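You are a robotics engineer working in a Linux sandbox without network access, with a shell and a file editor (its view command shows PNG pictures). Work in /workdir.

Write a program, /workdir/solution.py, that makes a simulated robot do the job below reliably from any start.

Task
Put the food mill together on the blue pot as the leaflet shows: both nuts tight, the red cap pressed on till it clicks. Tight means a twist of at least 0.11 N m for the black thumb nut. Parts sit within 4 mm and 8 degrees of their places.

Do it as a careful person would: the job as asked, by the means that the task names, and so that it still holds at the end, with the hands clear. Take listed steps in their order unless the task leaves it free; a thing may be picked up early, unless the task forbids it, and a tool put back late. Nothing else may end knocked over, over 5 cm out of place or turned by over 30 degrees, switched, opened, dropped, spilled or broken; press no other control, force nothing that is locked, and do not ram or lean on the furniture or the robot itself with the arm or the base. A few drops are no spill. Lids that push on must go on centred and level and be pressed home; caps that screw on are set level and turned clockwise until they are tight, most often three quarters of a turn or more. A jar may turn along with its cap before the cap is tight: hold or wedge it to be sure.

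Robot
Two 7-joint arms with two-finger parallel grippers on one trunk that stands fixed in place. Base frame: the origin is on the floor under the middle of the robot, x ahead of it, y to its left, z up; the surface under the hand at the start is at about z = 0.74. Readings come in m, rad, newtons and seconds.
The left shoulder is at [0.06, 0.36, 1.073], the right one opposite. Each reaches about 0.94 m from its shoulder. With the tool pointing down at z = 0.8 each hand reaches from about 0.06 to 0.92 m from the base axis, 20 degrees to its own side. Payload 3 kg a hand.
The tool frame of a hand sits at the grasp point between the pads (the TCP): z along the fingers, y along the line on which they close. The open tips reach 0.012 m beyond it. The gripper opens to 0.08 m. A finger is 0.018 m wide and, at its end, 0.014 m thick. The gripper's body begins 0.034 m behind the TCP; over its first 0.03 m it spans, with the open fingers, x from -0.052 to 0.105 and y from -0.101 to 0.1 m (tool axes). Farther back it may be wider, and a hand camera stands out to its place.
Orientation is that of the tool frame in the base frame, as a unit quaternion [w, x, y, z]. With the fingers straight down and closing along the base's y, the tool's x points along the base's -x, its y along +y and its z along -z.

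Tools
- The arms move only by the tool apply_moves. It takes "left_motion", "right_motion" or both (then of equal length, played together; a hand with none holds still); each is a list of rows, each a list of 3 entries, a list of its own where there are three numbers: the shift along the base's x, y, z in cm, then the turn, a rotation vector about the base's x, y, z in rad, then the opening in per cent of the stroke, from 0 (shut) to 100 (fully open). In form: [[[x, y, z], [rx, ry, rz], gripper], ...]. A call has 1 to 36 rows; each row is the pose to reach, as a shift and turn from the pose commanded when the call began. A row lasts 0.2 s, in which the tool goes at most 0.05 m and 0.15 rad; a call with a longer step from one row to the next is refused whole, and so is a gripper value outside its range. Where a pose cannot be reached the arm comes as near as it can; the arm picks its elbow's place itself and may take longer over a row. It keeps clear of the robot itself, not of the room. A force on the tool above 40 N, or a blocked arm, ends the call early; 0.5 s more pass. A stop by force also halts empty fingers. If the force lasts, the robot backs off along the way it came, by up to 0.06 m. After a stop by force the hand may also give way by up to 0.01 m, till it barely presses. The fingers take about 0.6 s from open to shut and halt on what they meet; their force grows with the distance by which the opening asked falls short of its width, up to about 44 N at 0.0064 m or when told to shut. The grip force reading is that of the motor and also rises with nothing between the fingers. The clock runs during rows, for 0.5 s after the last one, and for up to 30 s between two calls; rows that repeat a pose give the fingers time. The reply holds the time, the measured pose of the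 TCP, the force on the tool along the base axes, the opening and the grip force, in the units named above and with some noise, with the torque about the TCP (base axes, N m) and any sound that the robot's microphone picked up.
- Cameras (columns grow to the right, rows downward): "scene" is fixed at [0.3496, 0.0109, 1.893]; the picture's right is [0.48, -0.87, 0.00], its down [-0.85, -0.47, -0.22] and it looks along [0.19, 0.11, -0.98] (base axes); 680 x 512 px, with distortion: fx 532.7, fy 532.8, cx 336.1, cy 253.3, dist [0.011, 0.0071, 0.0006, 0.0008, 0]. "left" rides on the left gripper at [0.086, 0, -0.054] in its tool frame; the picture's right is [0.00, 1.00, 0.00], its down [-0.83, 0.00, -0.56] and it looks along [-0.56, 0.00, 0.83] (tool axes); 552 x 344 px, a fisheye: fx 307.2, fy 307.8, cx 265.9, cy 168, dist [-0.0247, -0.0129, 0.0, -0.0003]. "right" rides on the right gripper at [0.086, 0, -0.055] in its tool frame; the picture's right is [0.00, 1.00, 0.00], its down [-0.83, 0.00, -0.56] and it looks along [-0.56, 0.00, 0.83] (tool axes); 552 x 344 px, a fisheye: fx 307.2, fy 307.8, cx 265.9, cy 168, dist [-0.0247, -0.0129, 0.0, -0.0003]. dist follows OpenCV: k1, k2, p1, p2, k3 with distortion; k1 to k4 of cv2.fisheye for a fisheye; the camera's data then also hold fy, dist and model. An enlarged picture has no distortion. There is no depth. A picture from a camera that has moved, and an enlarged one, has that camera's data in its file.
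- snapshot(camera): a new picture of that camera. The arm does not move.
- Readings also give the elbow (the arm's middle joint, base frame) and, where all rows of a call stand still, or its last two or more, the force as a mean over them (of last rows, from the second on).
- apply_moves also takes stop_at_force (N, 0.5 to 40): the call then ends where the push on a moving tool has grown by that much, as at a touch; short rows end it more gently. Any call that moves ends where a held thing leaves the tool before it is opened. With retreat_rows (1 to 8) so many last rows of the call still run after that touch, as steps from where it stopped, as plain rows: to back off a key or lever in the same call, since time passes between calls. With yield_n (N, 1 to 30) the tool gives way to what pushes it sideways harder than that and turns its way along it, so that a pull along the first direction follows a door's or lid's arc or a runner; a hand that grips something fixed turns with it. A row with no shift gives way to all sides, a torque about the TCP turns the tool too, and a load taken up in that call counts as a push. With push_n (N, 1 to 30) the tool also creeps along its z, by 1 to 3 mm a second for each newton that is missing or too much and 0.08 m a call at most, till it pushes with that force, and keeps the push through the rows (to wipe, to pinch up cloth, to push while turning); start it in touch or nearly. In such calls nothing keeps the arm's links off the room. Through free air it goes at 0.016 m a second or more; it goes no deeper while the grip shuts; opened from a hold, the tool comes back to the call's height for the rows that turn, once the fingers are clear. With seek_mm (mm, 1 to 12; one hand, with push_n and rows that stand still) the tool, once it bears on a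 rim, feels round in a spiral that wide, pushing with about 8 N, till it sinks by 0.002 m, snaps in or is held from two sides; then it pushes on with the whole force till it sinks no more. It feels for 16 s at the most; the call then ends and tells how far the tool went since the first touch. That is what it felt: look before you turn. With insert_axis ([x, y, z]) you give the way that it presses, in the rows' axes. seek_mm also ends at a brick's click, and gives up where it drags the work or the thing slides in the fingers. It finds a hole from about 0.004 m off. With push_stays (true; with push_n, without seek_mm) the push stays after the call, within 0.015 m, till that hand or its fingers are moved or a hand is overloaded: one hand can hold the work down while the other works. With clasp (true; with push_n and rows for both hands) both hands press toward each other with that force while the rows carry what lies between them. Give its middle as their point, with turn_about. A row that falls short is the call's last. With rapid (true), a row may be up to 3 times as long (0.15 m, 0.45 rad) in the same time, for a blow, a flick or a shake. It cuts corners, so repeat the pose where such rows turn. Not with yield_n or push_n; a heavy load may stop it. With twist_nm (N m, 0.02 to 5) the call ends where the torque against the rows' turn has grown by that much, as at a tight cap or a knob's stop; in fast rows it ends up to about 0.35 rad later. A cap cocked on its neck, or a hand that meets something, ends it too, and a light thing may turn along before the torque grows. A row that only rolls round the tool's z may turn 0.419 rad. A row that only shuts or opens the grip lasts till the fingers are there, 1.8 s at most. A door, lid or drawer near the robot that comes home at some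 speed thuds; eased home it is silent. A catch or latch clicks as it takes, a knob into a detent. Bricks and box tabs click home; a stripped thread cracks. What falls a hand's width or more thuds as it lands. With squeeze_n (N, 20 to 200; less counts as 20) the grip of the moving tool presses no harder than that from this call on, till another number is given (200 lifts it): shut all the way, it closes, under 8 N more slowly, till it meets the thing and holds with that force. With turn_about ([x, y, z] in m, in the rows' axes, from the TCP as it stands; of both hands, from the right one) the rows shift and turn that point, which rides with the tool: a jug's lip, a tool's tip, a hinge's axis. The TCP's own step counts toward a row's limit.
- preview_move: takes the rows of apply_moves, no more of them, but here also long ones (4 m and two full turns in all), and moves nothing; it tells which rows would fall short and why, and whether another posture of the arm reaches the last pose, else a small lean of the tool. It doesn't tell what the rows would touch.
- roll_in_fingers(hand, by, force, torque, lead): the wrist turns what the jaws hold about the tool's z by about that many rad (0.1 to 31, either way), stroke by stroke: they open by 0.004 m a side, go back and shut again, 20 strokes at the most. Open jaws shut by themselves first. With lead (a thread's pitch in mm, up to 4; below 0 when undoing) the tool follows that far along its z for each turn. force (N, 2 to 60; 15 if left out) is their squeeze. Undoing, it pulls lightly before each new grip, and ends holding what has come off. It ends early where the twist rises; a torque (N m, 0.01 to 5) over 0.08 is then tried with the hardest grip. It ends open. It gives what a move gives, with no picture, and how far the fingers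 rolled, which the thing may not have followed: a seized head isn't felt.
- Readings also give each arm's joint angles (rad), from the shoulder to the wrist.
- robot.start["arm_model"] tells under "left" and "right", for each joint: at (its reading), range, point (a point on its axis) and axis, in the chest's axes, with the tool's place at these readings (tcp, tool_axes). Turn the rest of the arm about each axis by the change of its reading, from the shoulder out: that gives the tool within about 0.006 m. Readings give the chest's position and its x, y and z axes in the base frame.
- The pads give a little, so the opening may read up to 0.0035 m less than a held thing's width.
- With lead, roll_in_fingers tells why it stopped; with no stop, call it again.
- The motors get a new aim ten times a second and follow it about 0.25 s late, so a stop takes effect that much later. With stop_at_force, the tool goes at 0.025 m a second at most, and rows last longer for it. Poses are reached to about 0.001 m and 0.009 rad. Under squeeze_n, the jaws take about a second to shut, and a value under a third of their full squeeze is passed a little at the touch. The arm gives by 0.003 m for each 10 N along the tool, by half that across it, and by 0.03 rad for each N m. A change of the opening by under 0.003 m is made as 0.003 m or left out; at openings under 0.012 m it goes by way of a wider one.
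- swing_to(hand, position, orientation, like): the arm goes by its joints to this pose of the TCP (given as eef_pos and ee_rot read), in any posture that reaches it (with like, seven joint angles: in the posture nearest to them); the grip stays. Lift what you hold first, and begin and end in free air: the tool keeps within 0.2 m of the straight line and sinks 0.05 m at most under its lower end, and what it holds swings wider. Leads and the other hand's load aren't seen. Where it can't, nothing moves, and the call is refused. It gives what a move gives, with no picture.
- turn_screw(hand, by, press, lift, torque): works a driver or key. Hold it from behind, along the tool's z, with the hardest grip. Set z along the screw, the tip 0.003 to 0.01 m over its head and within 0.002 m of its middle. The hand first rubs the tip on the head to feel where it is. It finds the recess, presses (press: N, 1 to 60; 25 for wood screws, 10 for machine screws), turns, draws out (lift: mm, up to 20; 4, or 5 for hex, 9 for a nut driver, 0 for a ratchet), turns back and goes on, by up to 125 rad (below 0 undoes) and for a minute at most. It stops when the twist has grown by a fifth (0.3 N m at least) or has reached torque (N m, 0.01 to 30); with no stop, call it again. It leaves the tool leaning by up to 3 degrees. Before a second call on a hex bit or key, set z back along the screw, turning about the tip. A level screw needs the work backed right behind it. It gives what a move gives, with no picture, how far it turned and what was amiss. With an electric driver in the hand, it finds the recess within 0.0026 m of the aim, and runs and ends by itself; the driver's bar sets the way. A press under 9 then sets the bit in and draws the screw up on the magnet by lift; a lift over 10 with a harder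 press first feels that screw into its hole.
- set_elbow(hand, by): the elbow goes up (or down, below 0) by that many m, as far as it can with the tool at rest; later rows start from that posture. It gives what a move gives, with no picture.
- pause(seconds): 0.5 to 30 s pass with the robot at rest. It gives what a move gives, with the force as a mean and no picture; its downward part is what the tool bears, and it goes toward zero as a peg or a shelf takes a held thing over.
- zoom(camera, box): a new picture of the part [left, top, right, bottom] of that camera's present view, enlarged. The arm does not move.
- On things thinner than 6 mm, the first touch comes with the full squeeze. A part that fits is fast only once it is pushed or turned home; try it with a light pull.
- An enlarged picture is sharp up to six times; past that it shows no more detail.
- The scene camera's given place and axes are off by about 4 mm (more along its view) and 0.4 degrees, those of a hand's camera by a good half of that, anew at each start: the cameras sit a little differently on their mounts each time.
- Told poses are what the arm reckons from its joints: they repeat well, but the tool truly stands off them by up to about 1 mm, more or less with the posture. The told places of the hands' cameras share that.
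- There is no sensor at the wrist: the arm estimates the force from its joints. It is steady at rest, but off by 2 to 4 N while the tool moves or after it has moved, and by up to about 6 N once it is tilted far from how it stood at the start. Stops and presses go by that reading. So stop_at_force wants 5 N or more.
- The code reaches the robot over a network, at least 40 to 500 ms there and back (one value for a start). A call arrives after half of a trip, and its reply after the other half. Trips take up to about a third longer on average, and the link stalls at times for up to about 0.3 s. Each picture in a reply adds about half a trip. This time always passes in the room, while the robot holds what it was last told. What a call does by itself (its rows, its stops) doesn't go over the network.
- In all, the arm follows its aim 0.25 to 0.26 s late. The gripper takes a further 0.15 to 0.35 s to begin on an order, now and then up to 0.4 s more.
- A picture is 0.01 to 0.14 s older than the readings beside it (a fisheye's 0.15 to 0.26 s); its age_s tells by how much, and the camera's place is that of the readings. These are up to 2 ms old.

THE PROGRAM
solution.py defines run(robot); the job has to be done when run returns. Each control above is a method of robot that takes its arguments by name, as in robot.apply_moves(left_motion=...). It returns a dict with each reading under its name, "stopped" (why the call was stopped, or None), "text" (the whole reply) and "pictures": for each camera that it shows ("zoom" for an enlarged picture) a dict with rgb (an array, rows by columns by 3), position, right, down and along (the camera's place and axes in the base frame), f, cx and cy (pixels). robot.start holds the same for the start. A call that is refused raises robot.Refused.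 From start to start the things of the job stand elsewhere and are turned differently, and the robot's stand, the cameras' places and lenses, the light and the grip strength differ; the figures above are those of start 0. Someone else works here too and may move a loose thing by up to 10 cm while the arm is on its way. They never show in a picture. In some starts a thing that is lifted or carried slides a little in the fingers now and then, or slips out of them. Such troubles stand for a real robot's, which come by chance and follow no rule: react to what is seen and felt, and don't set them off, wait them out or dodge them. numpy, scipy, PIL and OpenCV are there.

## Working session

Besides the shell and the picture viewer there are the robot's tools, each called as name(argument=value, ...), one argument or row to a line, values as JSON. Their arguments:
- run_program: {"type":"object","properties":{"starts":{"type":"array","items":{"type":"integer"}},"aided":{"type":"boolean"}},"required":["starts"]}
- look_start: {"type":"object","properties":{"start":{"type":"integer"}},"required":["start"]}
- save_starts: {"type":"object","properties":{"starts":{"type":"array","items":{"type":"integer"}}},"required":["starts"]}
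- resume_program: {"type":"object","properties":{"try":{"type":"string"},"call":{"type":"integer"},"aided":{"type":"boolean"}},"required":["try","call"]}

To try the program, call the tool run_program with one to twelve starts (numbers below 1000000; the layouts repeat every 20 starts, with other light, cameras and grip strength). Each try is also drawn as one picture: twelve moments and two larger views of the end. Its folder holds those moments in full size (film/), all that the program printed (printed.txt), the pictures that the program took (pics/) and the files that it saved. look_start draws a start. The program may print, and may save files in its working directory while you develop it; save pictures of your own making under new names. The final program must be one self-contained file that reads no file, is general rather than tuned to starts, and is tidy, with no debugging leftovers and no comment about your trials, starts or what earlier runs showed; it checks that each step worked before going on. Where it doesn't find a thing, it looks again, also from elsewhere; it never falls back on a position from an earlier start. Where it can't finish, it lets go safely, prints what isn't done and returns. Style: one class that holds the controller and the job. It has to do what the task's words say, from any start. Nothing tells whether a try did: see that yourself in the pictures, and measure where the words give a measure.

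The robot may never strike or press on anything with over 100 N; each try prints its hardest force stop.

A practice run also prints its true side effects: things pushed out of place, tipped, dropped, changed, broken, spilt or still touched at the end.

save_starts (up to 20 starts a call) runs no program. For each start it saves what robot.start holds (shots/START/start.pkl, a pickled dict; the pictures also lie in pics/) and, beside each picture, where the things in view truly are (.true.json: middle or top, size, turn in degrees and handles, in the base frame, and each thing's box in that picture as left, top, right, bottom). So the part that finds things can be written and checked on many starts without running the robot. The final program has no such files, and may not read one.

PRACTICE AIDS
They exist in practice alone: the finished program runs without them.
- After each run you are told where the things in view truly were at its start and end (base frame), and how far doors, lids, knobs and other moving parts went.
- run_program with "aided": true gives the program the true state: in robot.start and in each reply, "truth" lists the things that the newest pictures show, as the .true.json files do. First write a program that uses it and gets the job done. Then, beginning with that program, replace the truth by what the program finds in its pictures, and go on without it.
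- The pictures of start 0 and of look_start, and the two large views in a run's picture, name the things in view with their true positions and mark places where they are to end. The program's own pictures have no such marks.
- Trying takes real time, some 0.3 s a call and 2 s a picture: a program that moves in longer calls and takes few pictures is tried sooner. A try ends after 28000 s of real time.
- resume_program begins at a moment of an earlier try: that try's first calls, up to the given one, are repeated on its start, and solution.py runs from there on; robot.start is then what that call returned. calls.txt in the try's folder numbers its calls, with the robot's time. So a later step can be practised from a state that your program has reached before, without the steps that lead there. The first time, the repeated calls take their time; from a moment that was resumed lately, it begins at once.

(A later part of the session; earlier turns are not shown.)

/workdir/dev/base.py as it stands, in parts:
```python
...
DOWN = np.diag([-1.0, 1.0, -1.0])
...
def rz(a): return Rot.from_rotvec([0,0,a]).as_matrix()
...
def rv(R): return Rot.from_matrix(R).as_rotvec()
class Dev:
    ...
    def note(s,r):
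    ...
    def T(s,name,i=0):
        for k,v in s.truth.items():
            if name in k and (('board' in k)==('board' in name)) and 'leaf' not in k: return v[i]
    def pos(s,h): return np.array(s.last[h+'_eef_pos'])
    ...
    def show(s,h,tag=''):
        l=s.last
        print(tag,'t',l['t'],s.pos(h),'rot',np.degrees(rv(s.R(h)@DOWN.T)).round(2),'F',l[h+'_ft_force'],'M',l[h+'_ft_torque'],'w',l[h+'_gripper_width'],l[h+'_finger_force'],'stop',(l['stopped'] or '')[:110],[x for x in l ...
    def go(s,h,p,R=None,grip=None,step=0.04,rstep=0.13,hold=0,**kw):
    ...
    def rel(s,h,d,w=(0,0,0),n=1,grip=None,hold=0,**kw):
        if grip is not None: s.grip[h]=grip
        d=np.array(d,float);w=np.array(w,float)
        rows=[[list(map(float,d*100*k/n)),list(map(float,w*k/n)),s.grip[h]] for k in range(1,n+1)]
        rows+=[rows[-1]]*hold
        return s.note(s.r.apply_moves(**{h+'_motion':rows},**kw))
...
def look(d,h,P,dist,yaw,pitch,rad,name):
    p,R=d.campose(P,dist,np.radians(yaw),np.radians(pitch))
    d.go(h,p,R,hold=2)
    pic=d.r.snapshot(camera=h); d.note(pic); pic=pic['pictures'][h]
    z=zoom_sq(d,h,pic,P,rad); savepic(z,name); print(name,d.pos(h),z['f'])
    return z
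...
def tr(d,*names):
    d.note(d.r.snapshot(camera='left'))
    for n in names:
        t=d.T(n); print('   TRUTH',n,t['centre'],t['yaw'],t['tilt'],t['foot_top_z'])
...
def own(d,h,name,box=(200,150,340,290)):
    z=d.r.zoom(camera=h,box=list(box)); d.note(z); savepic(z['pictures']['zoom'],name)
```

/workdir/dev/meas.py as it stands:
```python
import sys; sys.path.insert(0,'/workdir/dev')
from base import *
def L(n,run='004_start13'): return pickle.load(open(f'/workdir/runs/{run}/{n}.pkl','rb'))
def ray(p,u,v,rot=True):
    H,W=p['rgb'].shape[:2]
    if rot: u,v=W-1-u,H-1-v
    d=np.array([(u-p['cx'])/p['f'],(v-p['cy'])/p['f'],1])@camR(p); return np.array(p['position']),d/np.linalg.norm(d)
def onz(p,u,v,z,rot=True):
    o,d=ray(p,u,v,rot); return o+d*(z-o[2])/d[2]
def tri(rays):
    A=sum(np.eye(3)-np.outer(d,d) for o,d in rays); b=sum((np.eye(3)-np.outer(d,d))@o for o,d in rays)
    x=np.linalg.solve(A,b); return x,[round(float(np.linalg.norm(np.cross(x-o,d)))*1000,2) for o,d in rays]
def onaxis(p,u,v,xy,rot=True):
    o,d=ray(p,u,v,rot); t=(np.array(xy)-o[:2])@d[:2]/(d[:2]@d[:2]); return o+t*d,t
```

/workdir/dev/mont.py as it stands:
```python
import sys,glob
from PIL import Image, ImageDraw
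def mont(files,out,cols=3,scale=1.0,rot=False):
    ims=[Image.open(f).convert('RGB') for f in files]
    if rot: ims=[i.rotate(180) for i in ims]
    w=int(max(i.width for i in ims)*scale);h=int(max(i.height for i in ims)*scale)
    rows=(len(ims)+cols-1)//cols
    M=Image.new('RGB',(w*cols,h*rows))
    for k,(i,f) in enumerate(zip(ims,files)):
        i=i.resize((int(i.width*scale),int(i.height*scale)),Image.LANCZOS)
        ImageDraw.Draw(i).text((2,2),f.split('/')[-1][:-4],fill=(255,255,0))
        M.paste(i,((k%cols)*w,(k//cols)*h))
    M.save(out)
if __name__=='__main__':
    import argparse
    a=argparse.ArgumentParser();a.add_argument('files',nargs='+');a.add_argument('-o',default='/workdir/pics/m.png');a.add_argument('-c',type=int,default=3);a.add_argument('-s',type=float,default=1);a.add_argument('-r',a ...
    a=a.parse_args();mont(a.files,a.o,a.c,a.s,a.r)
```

View /workdir/pics/m1.png

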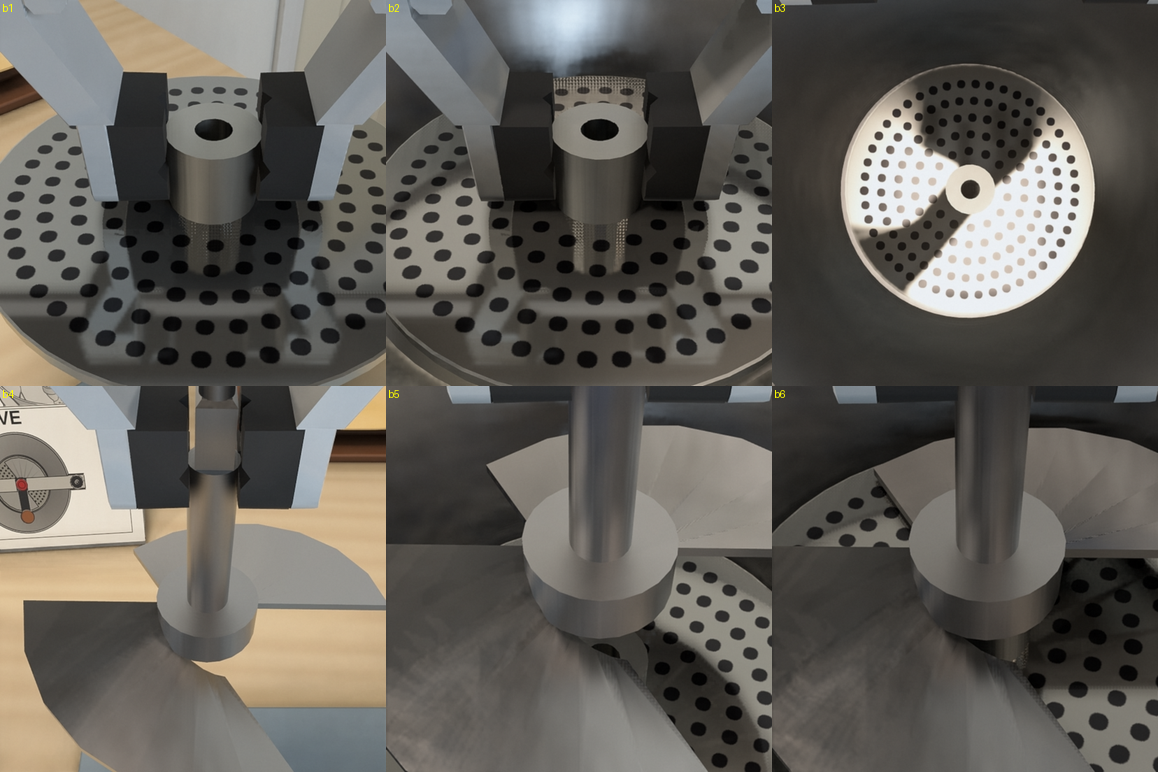

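```bash
cd /workdir; cat > dev/e5.py <<'EOF'
def run(robot):
    d=Dev(robot);h='left'
    d.rel(h,[0,0,0],grip=40);d.rel(h,[0,0,0.08],n=4);tr(d,'paddle','disc','hopper')
    d.go(h,[0.45,0.45,1.0],DOWN)
    h='right'
    d.go(h,[0.671,-0.31,0.9],DOWN,grip=50)
    d.go(h,[0.671,-0.31,0.762],DOWN,hold=1)
    d.rel(h,[0,0,0],grip=0);d.show(h,'shut')
    d.rel(h,[0,0,0.17],n=6)
    R=rz(np.radians(40))@DOWN
    d.go(h,[0.615,0.1855,0.93],R,hold=2)
    d.go(h,[0.615,0.1855,0.922],R,hold=2);d.show(h,'over');own(d,h,'c1',(190,190,340,340));tr(d,'sleeve','paddle')
    d.go(h,[0.615,0.1855,0.85],R,stop_at_force=6);d.show(h,'down');own(d,h,'c2',(190,190,340,340));tr(d,'sleeve','paddle')
    d.rel(h,[0,0,0],grip=40);d.rel(h,[0,0,0.1],n=4);tr(d,'sleeve','paddle')
    d.go(h,[0.5,-0.4,1.0],DOWN)
    h='left'
    c=np.array([0.419,0.455,0.752]);R=rz(np.radians(-102))@DOWN
    d.go(h,c+[0,0,0.15],R,grip=55)
    d.go(h,c+[0,0,0.03],R)
    d.go(h,c+[0,0,0.0095],R,stop_at_force=6);d.show(h,'at')
    d.rel(h,[0,0,0],grip=0);d.show(h,'shut')
    d.rel(h,[0,0,0.18],n=6,hold=3);d.show(h,'lift');tr(d,'bar','hopper')
    hp=d.T('hopper');R=rz(np.radians(hp['yaw']))@DOWN
    d.go(h,[0.615,0.1855,0.93],R,hold=2)
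    d.go(h,[0.615,0.1855,0.912],R,hold=2);d.show(h,'over');own(d,h,'c3',(190,190,340,340));tr(d,'bar','paddle')
    d.go(h,[0.615,0.1855,0.897],R,stop_at_force=6);d.show(h,'down');own(d,h,'c4',(120,0,420,300));tr(d,'bar','paddle')
    d.go(h,[0.615,0.1855,0.865],R,stop_at_force=6);d.show(h,'down');own(d,h,'c5',(120,0,420,300));tr(d,'bar','paddle','hopper')
EOF
cat dev/base.py dev/e5.py > solution.py
```

```text
(no output)
```

resume_program(
  try="006_start4",
  call=53,
  aided=true,
)

```text
start 4: the program ran to its end; ended at 120 s after 35 calls; force stops 0; side effects: fm bar is still touched; picture: runs/007_start4/film.png
truly, at the start (base frame, m): blue enamel pot middle [0.614, 0.187, 0.78], turned 11.0 degrees; mill hopper middle [0.576, 0.504, 0.788], turned -79.0 degrees; sieve disc middle [0.61, -0.19, 0.757], turned -90.0 degrees; mill paddle middle [0.61, -0.06, 0.794], turned -90.0 degrees; spacer sleeve middle [0.671, -0.31, 0.754], turned 52.0 degrees; cross bar middle [0.419, 0.455, 0.752], turned -102.0 degrees; mill crank middle [0.505, -0.164, 0.771], turned -90.0 degrees; black thumb nut middle [0.385, 0.128, 0.748], turned 58.0 degrees; black thumb nut middle [0.459, -0.084, 0.756], turned 37.0 degrees; red spindle cap middle [0.412, -0.153, 0.757], turned -119.0 degrees; paddle board middle [0.53, -0.125, 0.752], turned -90.0 degrees
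truly, at the end (base frame, m): blue enamel pot middle [0.614, 0.187, 0.78], turned 11.0 degrees; mill hopper middle [0.615, 0.186, 0.841], turned -77.0 degrees; sieve disc middle [0.615, 0.186, 0.812], turned -50.0 degrees; mill paddle middle [0.615, 0.185, 0.85], turned -78.0 degrees; spacer sleeve middle [0.614, 0.185, 0.845], turned 97.0 degrees; cross bar middle [0.615, 0.185, 0.864], turned -77.0 degrees; mill crank middle [0.505, -0.164, 0.771], turned -90.0 degrees; black thumb nut middle [0.385, 0.128, 0.748], turned 58.0 degrees; black thumb nut middle [0.459, -0.084, 0.756], turned 37.0 degrees; red spindle cap middle [0.412, -0.153, 0.757], turned -119.0 degrees; food mill leaflet middle [0.903, 0.202, 0.873], turned -85.0 degrees; hopper board middle [0.532, 0.495, 0.744], turned -79.0 degrees; paddle board middle [0.53, -0.125, 0.752], turned -90.0 degrees
   TRUTH paddle [0.615, 0.185, 0.85] -78.0 0 [0.807, 0.894]
   TRUTH disc [0.615, 0.186, 0.812] -50.0 0 [0.803, 0.821]
   TRUTH hopper [0.615, 0.186, 0.841] -77.0 0 [0.8, 0.881]
shut t 86.1 [ 0.6705 -0.3119  0.7632] rot [ 0.11 -0.23  0.  ] F [-1.0, 0.2, 1.2] M [0.06, -0.12, 0.06] w 0.0192 30.4 stop  []
over t 92.6 [0.6142 0.1854 0.9219] rot [-0.12 -0.12 39.88] F [-1.3, -0.6, 1.8] M [0.13, -0.21, 0.1] w 0.0192 30.2 stop  []
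   TRUTH sleeve [0.615, 0.185, 0.913] 92.0 0 [0.899, 0.927]
   TRUTH paddle [0.615, 0.185, 0.85] -78.0 0 [0.807, 0.894]
down t 95.0 [0.615  0.1859 0.8924] rot [-0.12 -0.12 39.88] F [0.1, -0.6, 1.9] M [0.13, -0.01, -0.01] w 0.0192 30.5 stop stopped in row 2 (right hand): the force on the tool changed by as much as was asked; the commanded pose now l []
   TRUTH sleeve [0.616, 0.186, 0.884] 92.0 0 [0.869, 0.898]
   TRUTH paddle [0.615, 0.185, 0.85] -78.0 0 [0.807, 0.894]
   TRUTH sleeve [0.614, 0.185, 0.845] 97.0 0 [0.831, 0.859]
   TRUTH paddle [0.615, 0.185, 0.85] -78.0 0 [0.807, 0.894]
at t 107.8 [0.4197 0.4555 0.7618] rot [  -0.      0.26 -102.18] F [0.4, 0.2, -0.4] M [-0.06, -0.08, 0.14] w 0.044 0.0 stop  []
shut t 109.5 [0.4195 0.4558 0.7611] rot [  -0.     -0.26 -102.18] F [-0.9, 0.3, 0.9] M [-0.13, -0.16, 0.17] w 0.0217 30.3 stop  []
lift t 111.9 [0.4194 0.4556 0.941 ] rot [   0.26   -0.   -102.18] F [-1.0, -0.2, 0.2] M [0.03, 0.1, 0.14] w 0.0217 29.9 stop  []
   TRUTH bar [0.419, 0.455, 0.932] -102.0 0 [0.927, 0.937]
   TRUTH hopper [0.615, 0.186, 0.841] -77.0 0 [0.8, 0.881]
over t 116.1 [0.6149 0.1857 0.9128] rot [ -0.12   0.   -76.93] F [-1.3, 0.0, 0.5] M [-0.13, -0.11, 0.04] w 0.0217 30.5 stop  []
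   TRUTH bar [0.615, 0.185, 0.904] -77.0 0 [0.9, 0.908]
   TRUTH paddle [0.615, 0.185, 0.85] -78.0 0 [0.807, 0.894]
down t 117.6 [0.6152 0.1855 0.8965] rot [ -0.12   0.   -77.09] F [-0.5, -0.8, 1.4] M [-0.15, 0.02, 0.21] w 0.0217 29.9 stop  []
   TRUTH bar [0.615, 0.185, 0.888] -77.0 0 [0.883, 0.892]
   TRUTH paddle [0.615, 0.185, 0.85] -78.0 0 [0.807, 0.894]
down t 119.8 [0.615  0.1856 0.8726] rot [ -0.12  -0.12 -77.09] F [0.2, 0.7, 2.1] M [-0.2, 0.04, 0.11] w 0.0217 30.3 stop stopped in row 1 (left hand): the force on the tool changed by as much as was asked; the commanded pose now li []
   TRUTH bar [0.615, 0.185, 0.864] -77.0 0 [0.86, 0.868]
   TRUTH paddle [0.615, 0.185, 0.85] -78.0 0 [0.807, 0.894]
   TRUTH hopper [0.615, 0.186, 0.841] -77.0 0 [0.8, 0.881]
```

```bash
cd /workdir; tail -4 runs/007_start4/calls.txt; cat > dev/e6.py <<'EOF'
def run(robot):
    d=Dev(robot);h='left'
    d.rel(h,[0,0,0],grip=45);d.rel(h,[0,0,0.08],n=4);tr(d,'bar','hopper')
    look(d,h,[0.615,0.186,0.87],0.3,-77+90,0,0.13,'d0')
    d.go(h,[0.385,0.128,0.95],DOWN,grip=60)
    d.go(h,[0.385,0.128,0.757],DOWN,hold=1)
    d.rel(h,[0,0,0],grip=0);d.show(h,'shut')
    d.rel(h,[0,0,0.17],n=6)
    a=np.radians(-77.2);S=np.array([0.615+0.1*np.cos(a),0.1856+0.1*np.sin(a)])
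    d.go(h,[*S,0.92],DOWN)
    d.go(h,[*S,0.905],DOWN,hold=2);own(d,h,'d1',(190,190,340,340));tr(d,'nut','hopper')
    def nut(): print([ (t['centre'],t['yaw'],t['tilt']) for t in d.note(robot.snapshot(camera='left'))['truth'] if 'nut' in t['name'] or 'mill hopper' in t['name'] or 'pot' in t['name']])
    d.go(h,[*S,0.885],DOWN,stop_at_force=5);d.show(h,'down');own(d,h,'d2',(190,190,340,340));nut()
    for i in range(4):
        r=d.note(robot.roll_in_fingers(hand=h,by=12,force=15,torque=0.16,lead=1));d.show(h,'roll');nut();own(d,h,'d%d'%(3+i),(190,190,340,340))
        print([k for k in r if not k.startswith(('left_','right_'))])
EOF
cat dev/base.py dev/e6.py > solution.py
```

```text
85 117.8 s snapshot
86 119.8 s apply_moves
87 119.9 s zoom
88 120.0 s snapshot
```

resume_program(
  try="007_start4",
  call=86,
  aided=true,
)

```text
start 4: the program ran to its end; ended at 323 s after 29 calls; force stops 0; side effects: none; picture: runs/008_start4/film.png
truly, at the start (base frame, m): blue enamel pot middle [0.614, 0.187, 0.78], turned 11.0 degrees; mill hopper middle [0.576, 0.504, 0.788], turned -79.0 degrees; sieve disc middle [0.61, -0.19, 0.757], turned -90.0 degrees; mill paddle middle [0.61, -0.06, 0.794], turned -90.0 degrees; spacer sleeve middle [0.671, -0.31, 0.754], turned 52.0 degrees; cross bar middle [0.419, 0.455, 0.752], turned -102.0 degrees; mill crank middle [0.505, -0.164, 0.771], turned -90.0 degrees; black thumb nut middle [0.385, 0.128, 0.748], turned 58.0 degrees; black thumb nut middle [0.459, -0.084, 0.756], turned 37.0 degrees; red spindle cap middle [0.412, -0.153, 0.757], turned -119.0 degrees; paddle board middle [0.53, -0.125, 0.752], turned -90.0 degrees
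truly, at the end (base frame, m): blue enamel pot middle [0.613, 0.186, 0.78], turned 12.0 degrees; mill hopper middle [0.615, 0.186, 0.841], turned -78.0 degrees; sieve disc middle [0.615, 0.186, 0.812], turned -51.0 degrees; mill paddle middle [0.615, 0.186, 0.85], turned -78.0 degrees; spacer sleeve middle [0.614, 0.186, 0.845], turned 97.0 degrees; cross bar middle [0.615, 0.185, 0.864], turned -78.0 degrees; mill crank middle [0.505, -0.164, 0.771], turned -90.0 degrees; black thumb nut middle [0.635, 0.09, 0.876], turned 148.0 degrees; black thumb nut middle [0.459, -0.084, 0.756], turned 37.0 degrees; red spindle cap middle [0.412, -0.153, 0.757], turned -119.0 degrees; paddle board middle [0.53, -0.125, 0.752], turned -90.0 degrees; food mill leaflet middle [0.903, 0.202, 0.873], turned -85.0 degrees; hopper board middle [0.532, 0.495, 0.744], turned -79.0 degrees
   TRUTH bar [0.615, 0.185, 0.864] -77.0 0 [0.86, 0.868]
   TRUTH hopper [0.615, 0.186, 0.841] -77.0 0 [0.8, 0.881]
d0 [0.6548 0.1951 1.0766] 550.1
shut t 131.9 [0.3847 0.1278 0.7578] rot [-0.34  0.34 -0.11] F [-0.5, -0.2, -0.4] M [-0.25, -0.01, 0.08] w 0.0232 30.0 stop  []
   TRUTH nut [0.638, 0.088, 0.895] 57.0 1 [0.887, 0.903]
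   TRUTH hopper [0.615, 0.186, 0.841] -77.0 0 [0.8, 0.881]
down t 139.9 [0.6377 0.088  0.8987] rot [-0.11 -0.11 -0.11] F [-1.0, -0.4, 1.9] M [0.03, -0.09, 0.2] w 0.0232 30.4 stop stopped in row 1 (left hand): the force on the tool changed by as much as was asked; the commanded pose now li []
[([0.614, 0.187, 0.78], 11.0, 0), ([0.615, 0.186, 0.841], -77.0, 0), ([0.638, 0.088, 0.889], 57.0, 0), ([0.459, -0.084, 0.756], 37.0, 0)]
roll t 181.3 [0.6379 0.0909 0.8972] rot [  -0.46    0.15 -147.73] F [0.6, -0.5, 0.1] M [-0.08, 0.06, 0.12] w 0.037 0.0 stop  ['fingers rolled: 12.008', 'strokes: 5']
[([0.613, 0.186, 0.78], 12.0, 0), ([0.614, 0.186, 0.841], -75.0, 0), ([0.638, 0.091, 0.881], 87.0, 0), ([0.459, -0.084, 0.756], 37.0, 0)]
['stopped', 'text', 't', 'chest position', 'chest axes', 'fingers rolled', 'strokes', 'truth', 'pictures']
roll t 230.8 [0.637  0.0914 0.8963] rot [  -0.68    0.41 -115.57] F [-0.5, 0.0, 2.3] M [0.02, 0.04, 0.03] w 0.0357 0.0 stop  ['fingers rolled: 12.008', 'strokes: 6']
[([0.613, 0.186, 0.78], 12.0, 0), ([0.614, 0.186, 0.841], -76.0, 0), ([0.637, 0.091, 0.879], 117.0, 0), ([0.459, -0.084, 0.756], 37.0, 0)]
['stopped', 'text', 't', 'chest position', 'chest axes', 'fingers rolled', 'strokes', 'truth', 'pictures']
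roll t 280.2 [0.6368 0.0923 0.8954] rot [ -0.75   0.88 -83.35] F [-0.2, 0.4, 2.2] M [-0.15, 0.04, 0.16] w 0.0355 0.0 stop  ['fingers rolled: 12.008', 'strokes: 6']
[([0.613, 0.186, 0.78], 12.0, 0), ([0.614, 0.187, 0.841], -76.0, 0), ([0.637, 0.092, 0.877], 143.0, 0), ([0.459, -0.084, 0.756], 37.0, 0)]
['stopped', 'text', 't', 'chest position', 'chest axes', 'fingers rolled', 'strokes', 'truth', 'pictures']
roll t 322.7 [0.6351 0.0904 0.8941] rot [  2.     1.14 128.55] F [0.0, -0.6, 1.8] M [-0.09, 0.06, 0.03] w 0.0357 0.0 stop  ['fingers rolled: 12.008', 'strokes: 5']
[([0.613, 0.186, 0.78], 12.0, 0), ([0.615, 0.186, 0.841], -78.0, 0), ([0.635, 0.09, 0.876], 148.0, 0), ([0.459, -0.084, 0.756], 37.0, 0)]
['stopped', 'text', 't', 'chest position', 'chest axes', 'fingers rolled', 'strokes', 'truth', 'pictures']
```

```bash
cd /workdir; cat runs/008_start4/calls.txt | tail -32 | tr '\n' ';'; cat >> dev/base.py <<'EOF'
def nut(d): print('   ',[ (t['name'][-6:],t['centre'],t['yaw'],t['tilt']) for t in d.note(d.r.snapshot(camera='left'))['truth'] if ('nut' in t['name'] and t['centre'][2]>0.8) or 'mill hopper' in t['name'] or 'pot' in t['name']])
EOF
cat > dev/e7.py <<'EOF'
def run(robot):
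    d=Dev(robot);h='left'
    d.rel(h,[0,0,0.02],grip=60)
    d.go(h,[0.6355,0.0885,0.91],DOWN)
    d.go(h,[0.6355,0.0885,0.884],DOWN,hold=2);nut(d);own(d,h,'e0',(190,190,340,340))
    for i,tq in enumerate([0.13,0.13,0.2]):
        r=d.note(robot.roll_in_fingers(hand=h,by=12,force=15,torque=tq,lead=1));d.show(h,'roll');nut(d)
    own(d,h,'e1',(190,190,340,340))
    d.rel(h,[0,0,0],grip=0,hold=3);d.show(h,'shut')
    for i in range(12):
        d.rel(h,[0,0,0],[0,0,-0.04],hold=2);d.show(h,'tw');
        if i%3==2: nut(d)
    d.rel(h,[0,0,0],grip=50,hold=3);d.show(h,'open');nut(d)
EOF
cat dev/base.py dev/e7.py > solution.py; cd runs/008_start4;  python3 ../../dev/mont.py -r -s 0.6 -c 4 d[0-6].png -o /workdir/pics/m1.png
```

```text
84 117.7 s zoom;85 117.8 s snapshot;86 119.8 s apply_moves;87 120.8 s apply_moves;88 122.2 s apply_moves;89 122.3 s snapshot;90 125.9 s apply_moves;91 126.0 s snapshot;92 126.2 s zoom;93 128.4 s apply_moves;94 130.2 s apply_moves;95 131.9 s apply_moves;96 133.7 s apply_moves;97 136.4 s apply_moves;98 138.4 s apply_moves;99 138.5 s zoom;100 138.6 s snapshot;101 139.9 s apply_moves;102 139.9 s zoom;103 140.1 s snapshot;104 181.3 s roll_in_fingers;105 181.4 s snapshot;106 181.5 s zoom;107 230.8 s roll_in_fingers;108 230.9 s snapshot;109 231.0 s zoom;110 280.2 s roll_in_fingers;111 280.3 s snapshot;112 280.4 s zoom;113 322.7 s roll_in_fingers;114 322.8 s snapshot;115 322.9 s zoom;
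```

resume_program(
  try="008_start4",
  call=113,
  aided=true,
)

```text
start 4: the program ran to its end; ended at 354 s after 31 calls; force stops 0; side effects: none; picture: runs/009_start4/film.png
truly, at the start (base frame, m): blue enamel pot middle [0.614, 0.187, 0.78], turned 11.0 degrees; mill hopper middle [0.576, 0.504, 0.788], turned -79.0 degrees; sieve disc middle [0.61, -0.19, 0.757], turned -90.0 degrees; mill paddle middle [0.61, -0.06, 0.794], turned -90.0 degrees; spacer sleeve middle [0.671, -0.31, 0.754], turned 52.0 degrees; cross bar middle [0.419, 0.455, 0.752], turned -102.0 degrees; mill crank middle [0.505, -0.164, 0.771], turned -90.0 degrees; black thumb nut middle [0.385, 0.128, 0.748], turned 58.0 degrees; black thumb nut middle [0.459, -0.084, 0.756], turned 37.0 degrees; red spindle cap middle [0.412, -0.153, 0.757], turned -119.0 degrees; paddle board middle [0.53, -0.125, 0.752], turned -90.0 degrees
truly, at the end (base frame, m): blue enamel pot middle [0.613, 0.186, 0.78], turned 12.0 degrees; mill hopper middle [0.615, 0.186, 0.841], turned -78.0 degrees; sieve disc middle [0.615, 0.186, 0.812], turned -51.0 degrees; mill paddle middle [0.615, 0.186, 0.85], turned -78.0 degrees; spacer sleeve middle [0.614, 0.186, 0.845], turned 97.0 degrees; cross bar middle [0.615, 0.185, 0.864], turned -78.0 degrees; mill crank middle [0.505, -0.164, 0.771], turned -90.0 degrees; black thumb nut middle [0.635, 0.09, 0.876], turned 148.0 degrees; black thumb nut middle [0.459, -0.084, 0.756], turned 37.0 degrees; red spindle cap middle [0.412, -0.153, 0.757], turned -119.0 degrees; paddle board middle [0.53, -0.125, 0.752], turned -90.0 degrees; food mill leaflet middle [0.903, 0.202, 0.873], turned -85.0 degrees
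 [0.613, 0.186, 0.78], 12.0, 0), ('hopper', [0.615, 0.186, 0.841], -78.0, 0), ('mb nut', [0.635, 0.09, 0.876], 148.0, 0)]
shut t 337.0 [0.6354 0.09   0.9121] rot [ 1.01  0.88 86.19] F [-0.4, 0.0, 1.4] M [-0.04, -0.12, -0.01] w 0.0 6.6 stop  []
tw t 338.2 [0.6354 0.0899 0.9121] rot [ 1.01  0.88 86.19] F [-0.4, 0.0, 1.5] M [-0.04, -0.11, -0.01] w 0.0 6.6 stop  []
tw t 339.4 [0.6354 0.0899 0.9121] rot [ 1.01  0.88 86.19] F [-0.4, -0.1, 1.5] M [-0.03, -0.12, -0.02] w 0.0 6.9 stop  []
tw t 340.6 [0.6354 0.0899 0.9121] rot [ 1.01  0.88 86.19] F [-0.3, -0.1, 1.6] M [-0.03, -0.11, -0.02] w 0.0 6.5 stop  []
    [('el pot', [0.613, 0.186, 0.78], 12.0, 0), ('hopper', [0.615, 0.186, 0.841], -78.0, 0), ('mb nut', [0.635, 0.09, 0.876], 148.0, 0)]
tw t 341.9 [0.6354 0.0899 0.9121] rot [ 1.01  0.88 86.19] F [-0.5, 0.1, 1.5] M [-0.05, -0.13, -0.01] w 0.0 6.5 stop  []
tw t 343.1 [0.6354 0.0899 0.9121] rot [ 1.01  0.88 86.19] F [-0.4, 0.0, 1.5] M [-0.05, -0.11, -0.02] w 0.0 6.4 stop  []
tw t 344.3 [0.6354 0.0899 0.9121] rot [ 1.01  0.88 86.19] F [-0.4, -0.1, 1.5] M [-0.04, -0.11, -0.01] w 0.0 6.6 stop  []
    [('el pot', [0.613, 0.186, 0.78], 12.0, 0), ('hopper', [0.615, 0.186, 0.841], -78.0, 0), ('mb nut', [0.635, 0.09, 0.876], 148.0, 0)]
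tw t 345.6 [0.6354 0.0899 0.9121] rot [ 1.01  0.88 86.19] F [-0.4, -0.1, 1.6] M [-0.04, -0.11, -0.02] w 0.0 6.4 stop  []
tw t 346.8 [0.6354 0.0899 0.9121] rot [ 1.01  0.88 86.19] F [-0.3, -0.1, 1.4] M [-0.03, -0.11, -0.01] w 0.0 6.7 stop  []
tw t 347.9 [0.6354 0.0899 0.912 ] rot [ 1.01  0.88 86.19] F [-0.3, 0.0, 1.6] M [-0.05, -0.1, -0.02] w 0.0 6.7 stop  []
    [('el pot', [0.613, 0.186, 0.78], 12.0, 0), ('hopper', [0.615, 0.186, 0.841], -78.0, 0), ('mb nut', [0.635, 0.09, 0.876], 148.0, 0)]
tw t 349.2 [0.6354 0.0899 0.9121] rot [ 1.01  0.88 86.19] F [-0.4, -0.1, 1.6] M [-0.04, -0.12, -0.02] w 0.0 6.4 stop  []
tw t 350.4 [0.6354 0.0899 0.9121] rot [ 1.01  0.88 86.19] F [-0.4, -0.1, 1.5] M [-0.04, -0.12, -0.02] w 0.0 6.8 stop  []
tw t 351.6 [0.6354 0.0899 0.9121] rot [ 1.01  0.88 86.19] F [-0.4, -0.1, 1.7] M [-0.03, -0.12, -0.01] w 0.0 6.7 stop  []
    [('el pot', [0.613, 0.186, 0.78], 12.0, 0), ('hopper', [0.615, 0.186, 0.841], -78.0, 0), ('mb nut', [0.635, 0.09, 0.876], 148.0, 0)]
open t 353.6 [0.6354 0.0899 0.912 ] rot [ 1.01  0.88 86.19] F [-0.3, -0.1, 1.6] M [-0.04, -0.12, -0.02] w 0.04 0.0 stop  []
    [('el pot', [0.613, 0.186, 0.78], 12.0, 0), ('hopper', [0.615, 0.186, 0.841], -78.0, 0), ('mb nut', [0.635, 0.09, 0.876], 148.0, 0)]
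```

View /workdir/pics/m1.png

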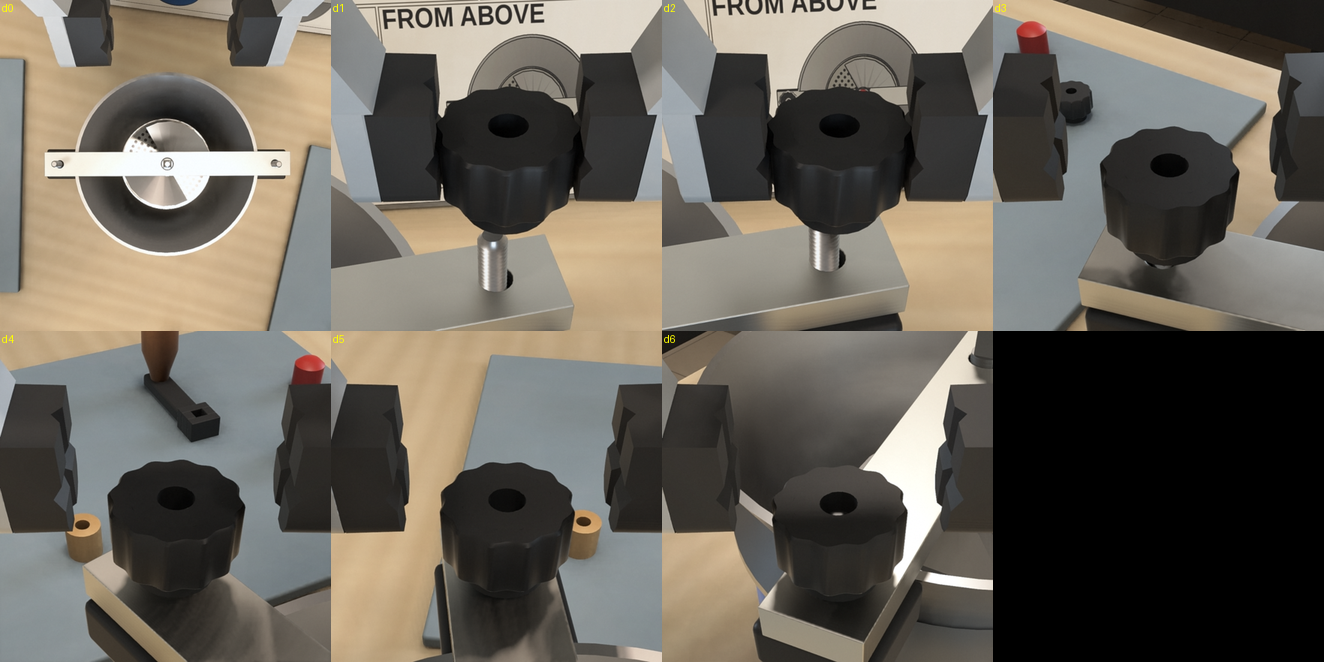

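```bash
cd /workdir; head -8 runs/009_start4/printed.txt | cut -c1-400; cd runs/008_start4; python3 - <<'EOF'
import sys; sys.path.insert(0,'/workdir/dev')
from meas import *
p=L('d0','008_start4')
import cv2
im=p['rgb'][::-1,::-1]
a=cv2.resize(im[243:303,66:146],None,fx=5,fy=5,interpolation=cv2.INTER_CUBIC);b=cv2.resize(im[243:303,240:320],None,fx=5,fy=5,interpolation=cv2.INTER_CUBIC);c=cv2.resize(im[243:303,415:495],None,fx=5,fy=5,interpolation=cv2.INTER_CUBIC)
cv2.imwrite('/workdir/pics/m1.png',np.hstack([a,b,c])[...,::-1])
EOF
```

```text
    [('el pot', [0.613, 0.186, 0.78], 12.0, 0), ('hopper', [0.615, 0.186, 0.841], -78.0, 0), ('mb nut', [0.635, 0.09, 0.876], 148.0, 0)]
roll t 330.9 [0.6354 0.0899 0.9121] rot [ 1.01  0.88 86.19] F [-0.4, -0.1, 1.6] M [-0.04, -0.11, -0.01] w 0.0 6.0 stop the jaws are shut, and hold nothing ['fingers rolled: 0.0', 'strokes: 0', 'stopped: the jaws are shut, and hold nothing']
    [('el pot', [0.613, 0.186, 0.78], 12.0, 0), ('hopper', [0.615, 0.186, 0.841], -78.0, 0), ('mb nut', [0.635, 0.09, 0.876], 148.0, 0)]
roll t 333.1 [0.6354 0.0899 0.912 ] rot [ 1.01  0.88 86.19] F [-0.5, -0.1, 1.5] M [-0.03, -0.13, -0.01] w 0.0 6.3 stop the jaws are shut, and hold nothing ['fingers rolled: 0.0', 'strokes: 0', 'stopped: the jaws are shut, and hold nothing']
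    [('el pot', [0.613, 0.186, 0.78], 12.0, 0), ('hopper', [0.615, 0.186, 0.841], -78.0, 0), ('mb nut', [0.635, 0.09, 0.876], 148.0, 0)]
roll t 335.3 [0.6354 0.0899 0.9121] rot [ 1.01  0.88 86.19] F [-0.3, 0.1, 1.6] M [-0.05, -0.1, -0.01] w 0.0 6.4 stop the jaws are shut, and hold nothing ['fingers rolled: 0.0', 'strokes: 0', 'stopped: the jaws are shut, and hold nothing']
    [('el pot', [0.613, 0.186, 0.78], 12.0, 0), ('hopper', [0.615, 0.186, 0.841], -78.0, 0), ('mb nut', [0.635, 0.09, 0.876], 148.0, 0)]
shut t 337.0 [0.6354 0.09   0.9121] rot [ 1.01  0.88 86.19] F [-0.4, 0.0, 1.4] M [-0.04, -0.12, -0.01] w 0.0 6.6 stop  []
```

View /workdir/pics/m1.png

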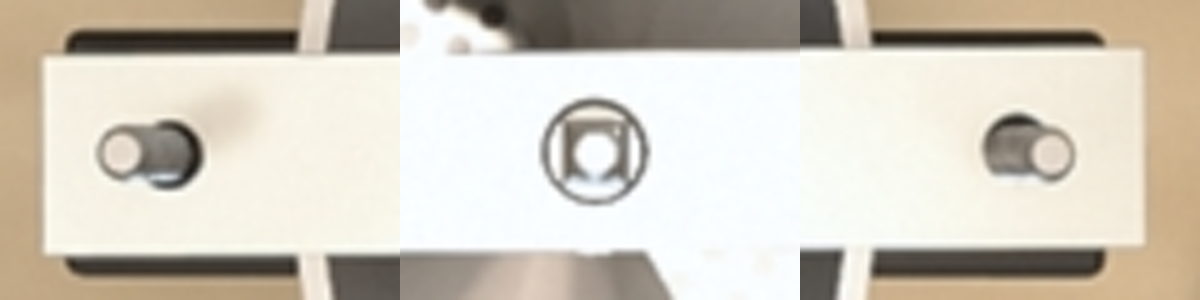

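```bash
cd /workdir; cat >> dev/base.py <<'EOF'
def fine(d,h,p,R,n=3):
    for i in range(n):
        e=np.array(p)-d.pos(h); w=rv(R@d.R(h).T)
        print('   err',e*1000,np.degrees(w))
        if np.linalg.norm(e)<0.0002: break
        d.rel(h,e,w,hold=1)
EOF
cat > dev/e7.py <<'EOF'
def run(robot):
    d=Dev(robot);h='left';t0=time.time()
    d.rel(h,[0,0,0.02],grip=60)
    d.rel(h,[0,0,0],[0,0,2.0],n=14)
    d.go(h,[0.6355,0.0885,0.91],DOWN)
    d.go(h,[0.6355,0.0885,0.884],DOWN,hold=2);fine(d,h,[0.6355,0.089,0.884],DOWN,5);nut(d);own(d,h,'e0',(190,190,340,340))
    for i,tq in enumerate([0.13,0.13,0.2]):
        r=d.note(robot.roll_in_fingers(hand=h,by=12,force=15,torque=tq,lead=1));d.show(h,'roll');nut(d);print(time.time()-t0)
    own(d,h,'e1',(190,190,340,340))
    d.rel(h,[0,0,0],grip=0,hold=3);d.show(h,'shut')
    for i in range(10):
        d.rel(h,[0,0,0],[0,0,-0.04],hold=2);d.show(h,'tw');
        if i%3==2: nut(d)
    d.rel(h,[0,0,0],grip=50,hold=3);d.show(h,'open');nut(d)
EOF
cat dev/base.py dev/e7.py > solution.py
```

```text
(no output)
```

resume_program(
  try="008_start4",
  call=113,
  aided=true,
)

```text
start 4: the program ran to its end; ended at 391 s after 34 calls; force stops 0; side effects: none; picture: runs/010_start4/film.png
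truly, at the start (base frame, m): blue enamel pot middle [0.614, 0.187, 0.78], turned 11.0 degrees; mill hopper middle [0.576, 0.504, 0.788], turned -79.0 degrees; sieve disc middle [0.61, -0.19, 0.757], turned -90.0 degrees; mill paddle middle [0.61, -0.06, 0.794], turned -90.0 degrees; spacer sleeve middle [0.671, -0.31, 0.754], turned 52.0 degrees; cross bar middle [0.419, 0.455, 0.752], turned -102.0 degrees; mill crank middle [0.505, -0.164, 0.771], turned -90.0 degrees; black thumb nut middle [0.385, 0.128, 0.748], turned 58.0 degrees; black thumb nut middle [0.459, -0.084, 0.756], turned 37.0 degrees; red spindle cap middle [0.412, -0.153, 0.757], turned -119.0 degrees; paddle board middle [0.53, -0.125, 0.752], turned -90.0 degrees
truly, at the end (base frame, m): blue enamel pot middle [0.614, 0.186, 0.78], turned 12.0 degrees; mill hopper middle [0.614, 0.187, 0.841], turned -80.0 degrees; sieve disc middle [0.614, 0.188, 0.812], turned -53.0 degrees; mill paddle middle [0.614, 0.187, 0.85], turned -81.0 degrees; spacer sleeve middle [0.614, 0.187, 0.845], turned 95.0 degrees; cross bar middle [0.615, 0.187, 0.864], turned -80.0 degrees; mill crank middle [0.505, -0.164, 0.771], turned -90.0 degrees; black thumb nut middle [0.631, 0.091, 0.876], turned 129.0 degrees; black thumb nut middle [0.459, -0.084, 0.756], turned 37.0 degrees; red spindle cap middle [0.412, -0.153, 0.757], turned -119.0 degrees; paddle board middle [0.53, -0.125, 0.752], turned -90.0 degrees; food mill leaflet middle [0.903, 0.202, 0.873], turned -85.0 degrees; hopper board middle [0.532, 0.495, 0.744], turned -79.0 degrees
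oll t 375.1 [0.6349 0.09   0.8832] rot [  0.12   0.46 -25.07] F [0.2, 0.2, 1.9] M [-0.26, 0.0, 0.02] w 0.036 0.1 stop the twist at the wrist rose to the torque asked for ['fingers rolled: 0.035', 'strokes: 2', 'stopped: the twist at the wrist rose to the torque asked for']
    [('el pot', [0.613, 0.186, 0.78], 12.0, 0), ('hopper', [0.614, 0.187, 0.841], -79.0, 0), ('mb nut', [0.633, 0.091, 0.876], 139.0, 0)]
88.84930610656738
shut t 377.1 [0.6349 0.09   0.8832] rot [  0.12   0.46 -25.07] F [0.0, 0.0, 2.1] M [-0.25, -0.02, 0.01] w 0.0227 30.4 stop  []
tw t 378.3 [0.6342 0.0898 0.8833] rot [  0.23   0.35 -26.96] F [-1.0, -1.5, 2.4] M [-0.05, -0.03, 0.12] w 0.0227 30.0 stop  []
tw t 379.5 [0.6342 0.0896 0.8833] rot [  0.12   0.46 -29.32] F [-1.3, -3.7, 1.4] M [0.07, 0.05, 0.28] w 0.0227 29.9 stop  []
tw t 380.7 [0.6345 0.0895 0.8833] rot [  0.12   0.35 -31.47] F [-2.3, -3.2, 1.0] M [0.08, -0.16, 0.17] w 0.0227 29.6 stop  []
    [('el pot', [0.613, 0.186, 0.78], 12.0, 0), ('hopper', [0.615, 0.187, 0.841], -79.0, 0), ('mb nut', [0.633, 0.091, 0.876], 135.0, 0)]
tw t 382.0 [0.6343 0.0894 0.8833] rot [  0.     0.46 -33.83] F [-1.8, -2.7, 1.9] M [-0.02, -0.08, 0.18] w 0.0227 30.5 stop  []
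tw t 383.2 [0.6348 0.0891 0.8834] rot [  0.12   0.47 -35.75] F [-2.1, -2.1, 1.7] M [0.0, -0.18, 0.26] w 0.0227 30.0 stop  []
tw t 384.4 [0.6338 0.0889 0.8833] rot [  0.12   0.47 -38.17] F [-1.9, -1.8, 0.4] M [-0.05, -0.11, 0.19] w 0.023 29.5 stop  []
    [('el pot', [0.614, 0.186, 0.78], 12.0, 0), ('hopper', [0.614, 0.187, 0.841], -80.0, 0), ('mb nut', [0.632, 0.091, 0.876], 130.0, 0)]
tw t 385.7 [0.6338 0.0887 0.8833] rot [  0.     0.59 -40.6 ] F [-2.7, -4.4, 0.0] M [-0.07, -0.1, 0.34] w 0.023 30.2 stop  []
tw t 386.9 [0.634  0.0884 0.8833] rot [  0.23   0.47 -42.71] F [-3.8, -4.2, -0.2] M [-0.09, -0.33, 0.25] w 0.023 30.2 stop  []
tw t 388.1 [0.6339 0.0884 0.8835] rot [  0.12   0.35 -45.03] F [-3.2, -3.9, -0.6] M [-0.18, -0.16, 0.37] w 0.0232 29.8 stop  []
    [('el pot', [0.614, 0.186, 0.78], 12.0, 0), ('hopper', [0.614, 0.187, 0.841], -80.0, 0), ('mb nut', [0.632, 0.091, 0.876], 129.0, 0)]
tw t 389.4 [0.6338 0.0884 0.8835] rot [  0.12   0.24 -47.39] F [-2.4, -3.6, -0.3] M [-0.17, -0.14, 0.28] w 0.0232 29.9 stop  []
open t 391.3 [0.6341 0.0901 0.8834] rot [  0.12   0.24 -47.9 ] F [-1.5, 0.1, 0.2] M [-0.15, -0.19, 0.12] w 0.0403 0.1 stop  []
    [('el pot', [0.614, 0.186, 0.78], 12.0, 0), ('hopper', [0.614, 0.187, 0.841], -80.0, 0), ('mb nut', [0.631, 0.091, 0.876], 129.0, 0)]
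```

```bash
cd /workdir; cut -c1-330 runs/010_start4/printed.txt | head -22
```

```text
   err [-0.2  0.3  0. ] [ 0.1146 -0.1146  0.2292]
   err [-0.4  0.2 -0.4] [-0.2292  0.3438  0.2292]
   err [ 0.6 -0.2  0.3] [ 0.1146 -0.1146 -0.3438]
   err [-0.2  0.3  0.1] [ 0.1146 -0.1146  0.2292]
   err [-0.2  0.3  0. ] [-0.2292  0.3438 -0.3438]
    [('el pot', [0.613, 0.186, 0.78], 12.0, 0), ('hopper', [0.615, 0.186, 0.841], -78.0, 0), ('mb nut', [0.635, 0.09, 0.876], 148.0, 0)]
roll t 351.2 [0.6352 0.0903 0.8836] rot [  0.     0.23 -19.34] F [-2.4, -0.6, 1.2] M [-0.11, -0.12, 0.08] w 0.037 0.0 stop the twist at the wrist rose to the torque asked for ['fingers rolled: 0.262', 'strokes: 2', 'stopped: the twist at the wrist rose to the torque asked for']
    [('el pot', [0.613, 0.186, 0.78], 12.0, 0), ('hopper', [0.614, 0.186, 0.841], -78.0, 0), ('mb nut', [0.634, 0.09, 0.876], 145.0, 0)]
43.09734797477722
roll t 363.1 [0.635  0.0903 0.8834] rot [  0.12   0.23 -20.04] F [0.1, -0.4, 1.1] M [-0.19, 0.08, 0.05] w 0.036 0.1 stop the twist at the wrist rose to the torque asked for ['fingers rolled: 0.0', 'strokes: 2', 'stopped: the twist at the wrist rose to the torque asked for']
    [('el pot', [0.613, 0.186, 0.78], 12.0, 0), ('hopper', [0.614, 0.187, 0.841], -78.0, 0), ('mb nut', [0.634, 0.091, 0.876], 145.0, 0)]
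66.02895855903625
roll t 375.1 [0.6349 0.09   0.8832] rot [  0.12   0.46 -25.07] F [0.2, 0.2, 1.9] M [-0.26, 0.0, 0.02] w 0.036 0.1 stop the twist at the wrist rose to the torque asked for ['fingers rolled: 0.035', 'strokes: 2', 'stopped: the twist at the wrist rose to the torque asked for']
    [('el pot', [0.613, 0.186, 0.78], 12.0, 0), ('hopper', [0.614, 0.187, 0.841], -79.0, 0), ('mb nut', [0.633, 0.091, 0.876], 139.0, 0)]
88.84930610656738
shut t 377.1 [0.6349 0.09   0.8832] rot [  0.12   0.46 -25.07] F [0.0, 0.0, 2.1] M [-0.25, -0.02, 0.01] w 0.0227 30.4 stop  []
tw t 378.3 [0.6342 0.0898 0.8833] rot [  0.23   0.35 -26.96] F [-1.0, -1.5, 2.4] M [-0.05, -0.03, 0.12] w 0.0227 30.0 stop  []
tw t 379.5 [0.6342 0.0896 0.8833] rot [  0.12   0.46 -29.32] F [-1.3, -3.7, 1.4] M [0.07, 0.05, 0.28] w 0.0227 29.9 stop  []
tw t 380.7 [0.6345 0.0895 0.8833] rot [  0.12   0.35 -31.47] F [-2.3, -3.2, 1.0] M [0.08, -0.16, 0.17] w 0.0227 29.6 stop  []
    [('el pot', [0.613, 0.186, 0.78], 12.0, 0), ('hopper', [0.615, 0.187, 0.841], -79.0, 0), ('mb nut', [0.633, 0.091, 0.876], 135.0, 0)]
tw t 382.0 [0.6343 0.0894 0.8833] rot [  0.     0.46 -33.83] F [-1.8, -2.7, 1.9] M [-0.02, -0.08, 0.18] w 0.0227 30.5 stop  []
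tw t 383.2 [0.6348 0.0891 0.8834] rot [  0.12   0.47 -35.75] F [-2.1, -2.1, 1.7] M [0.0, -0.18, 0.26] w 0.0227 30.0 stop  []
```

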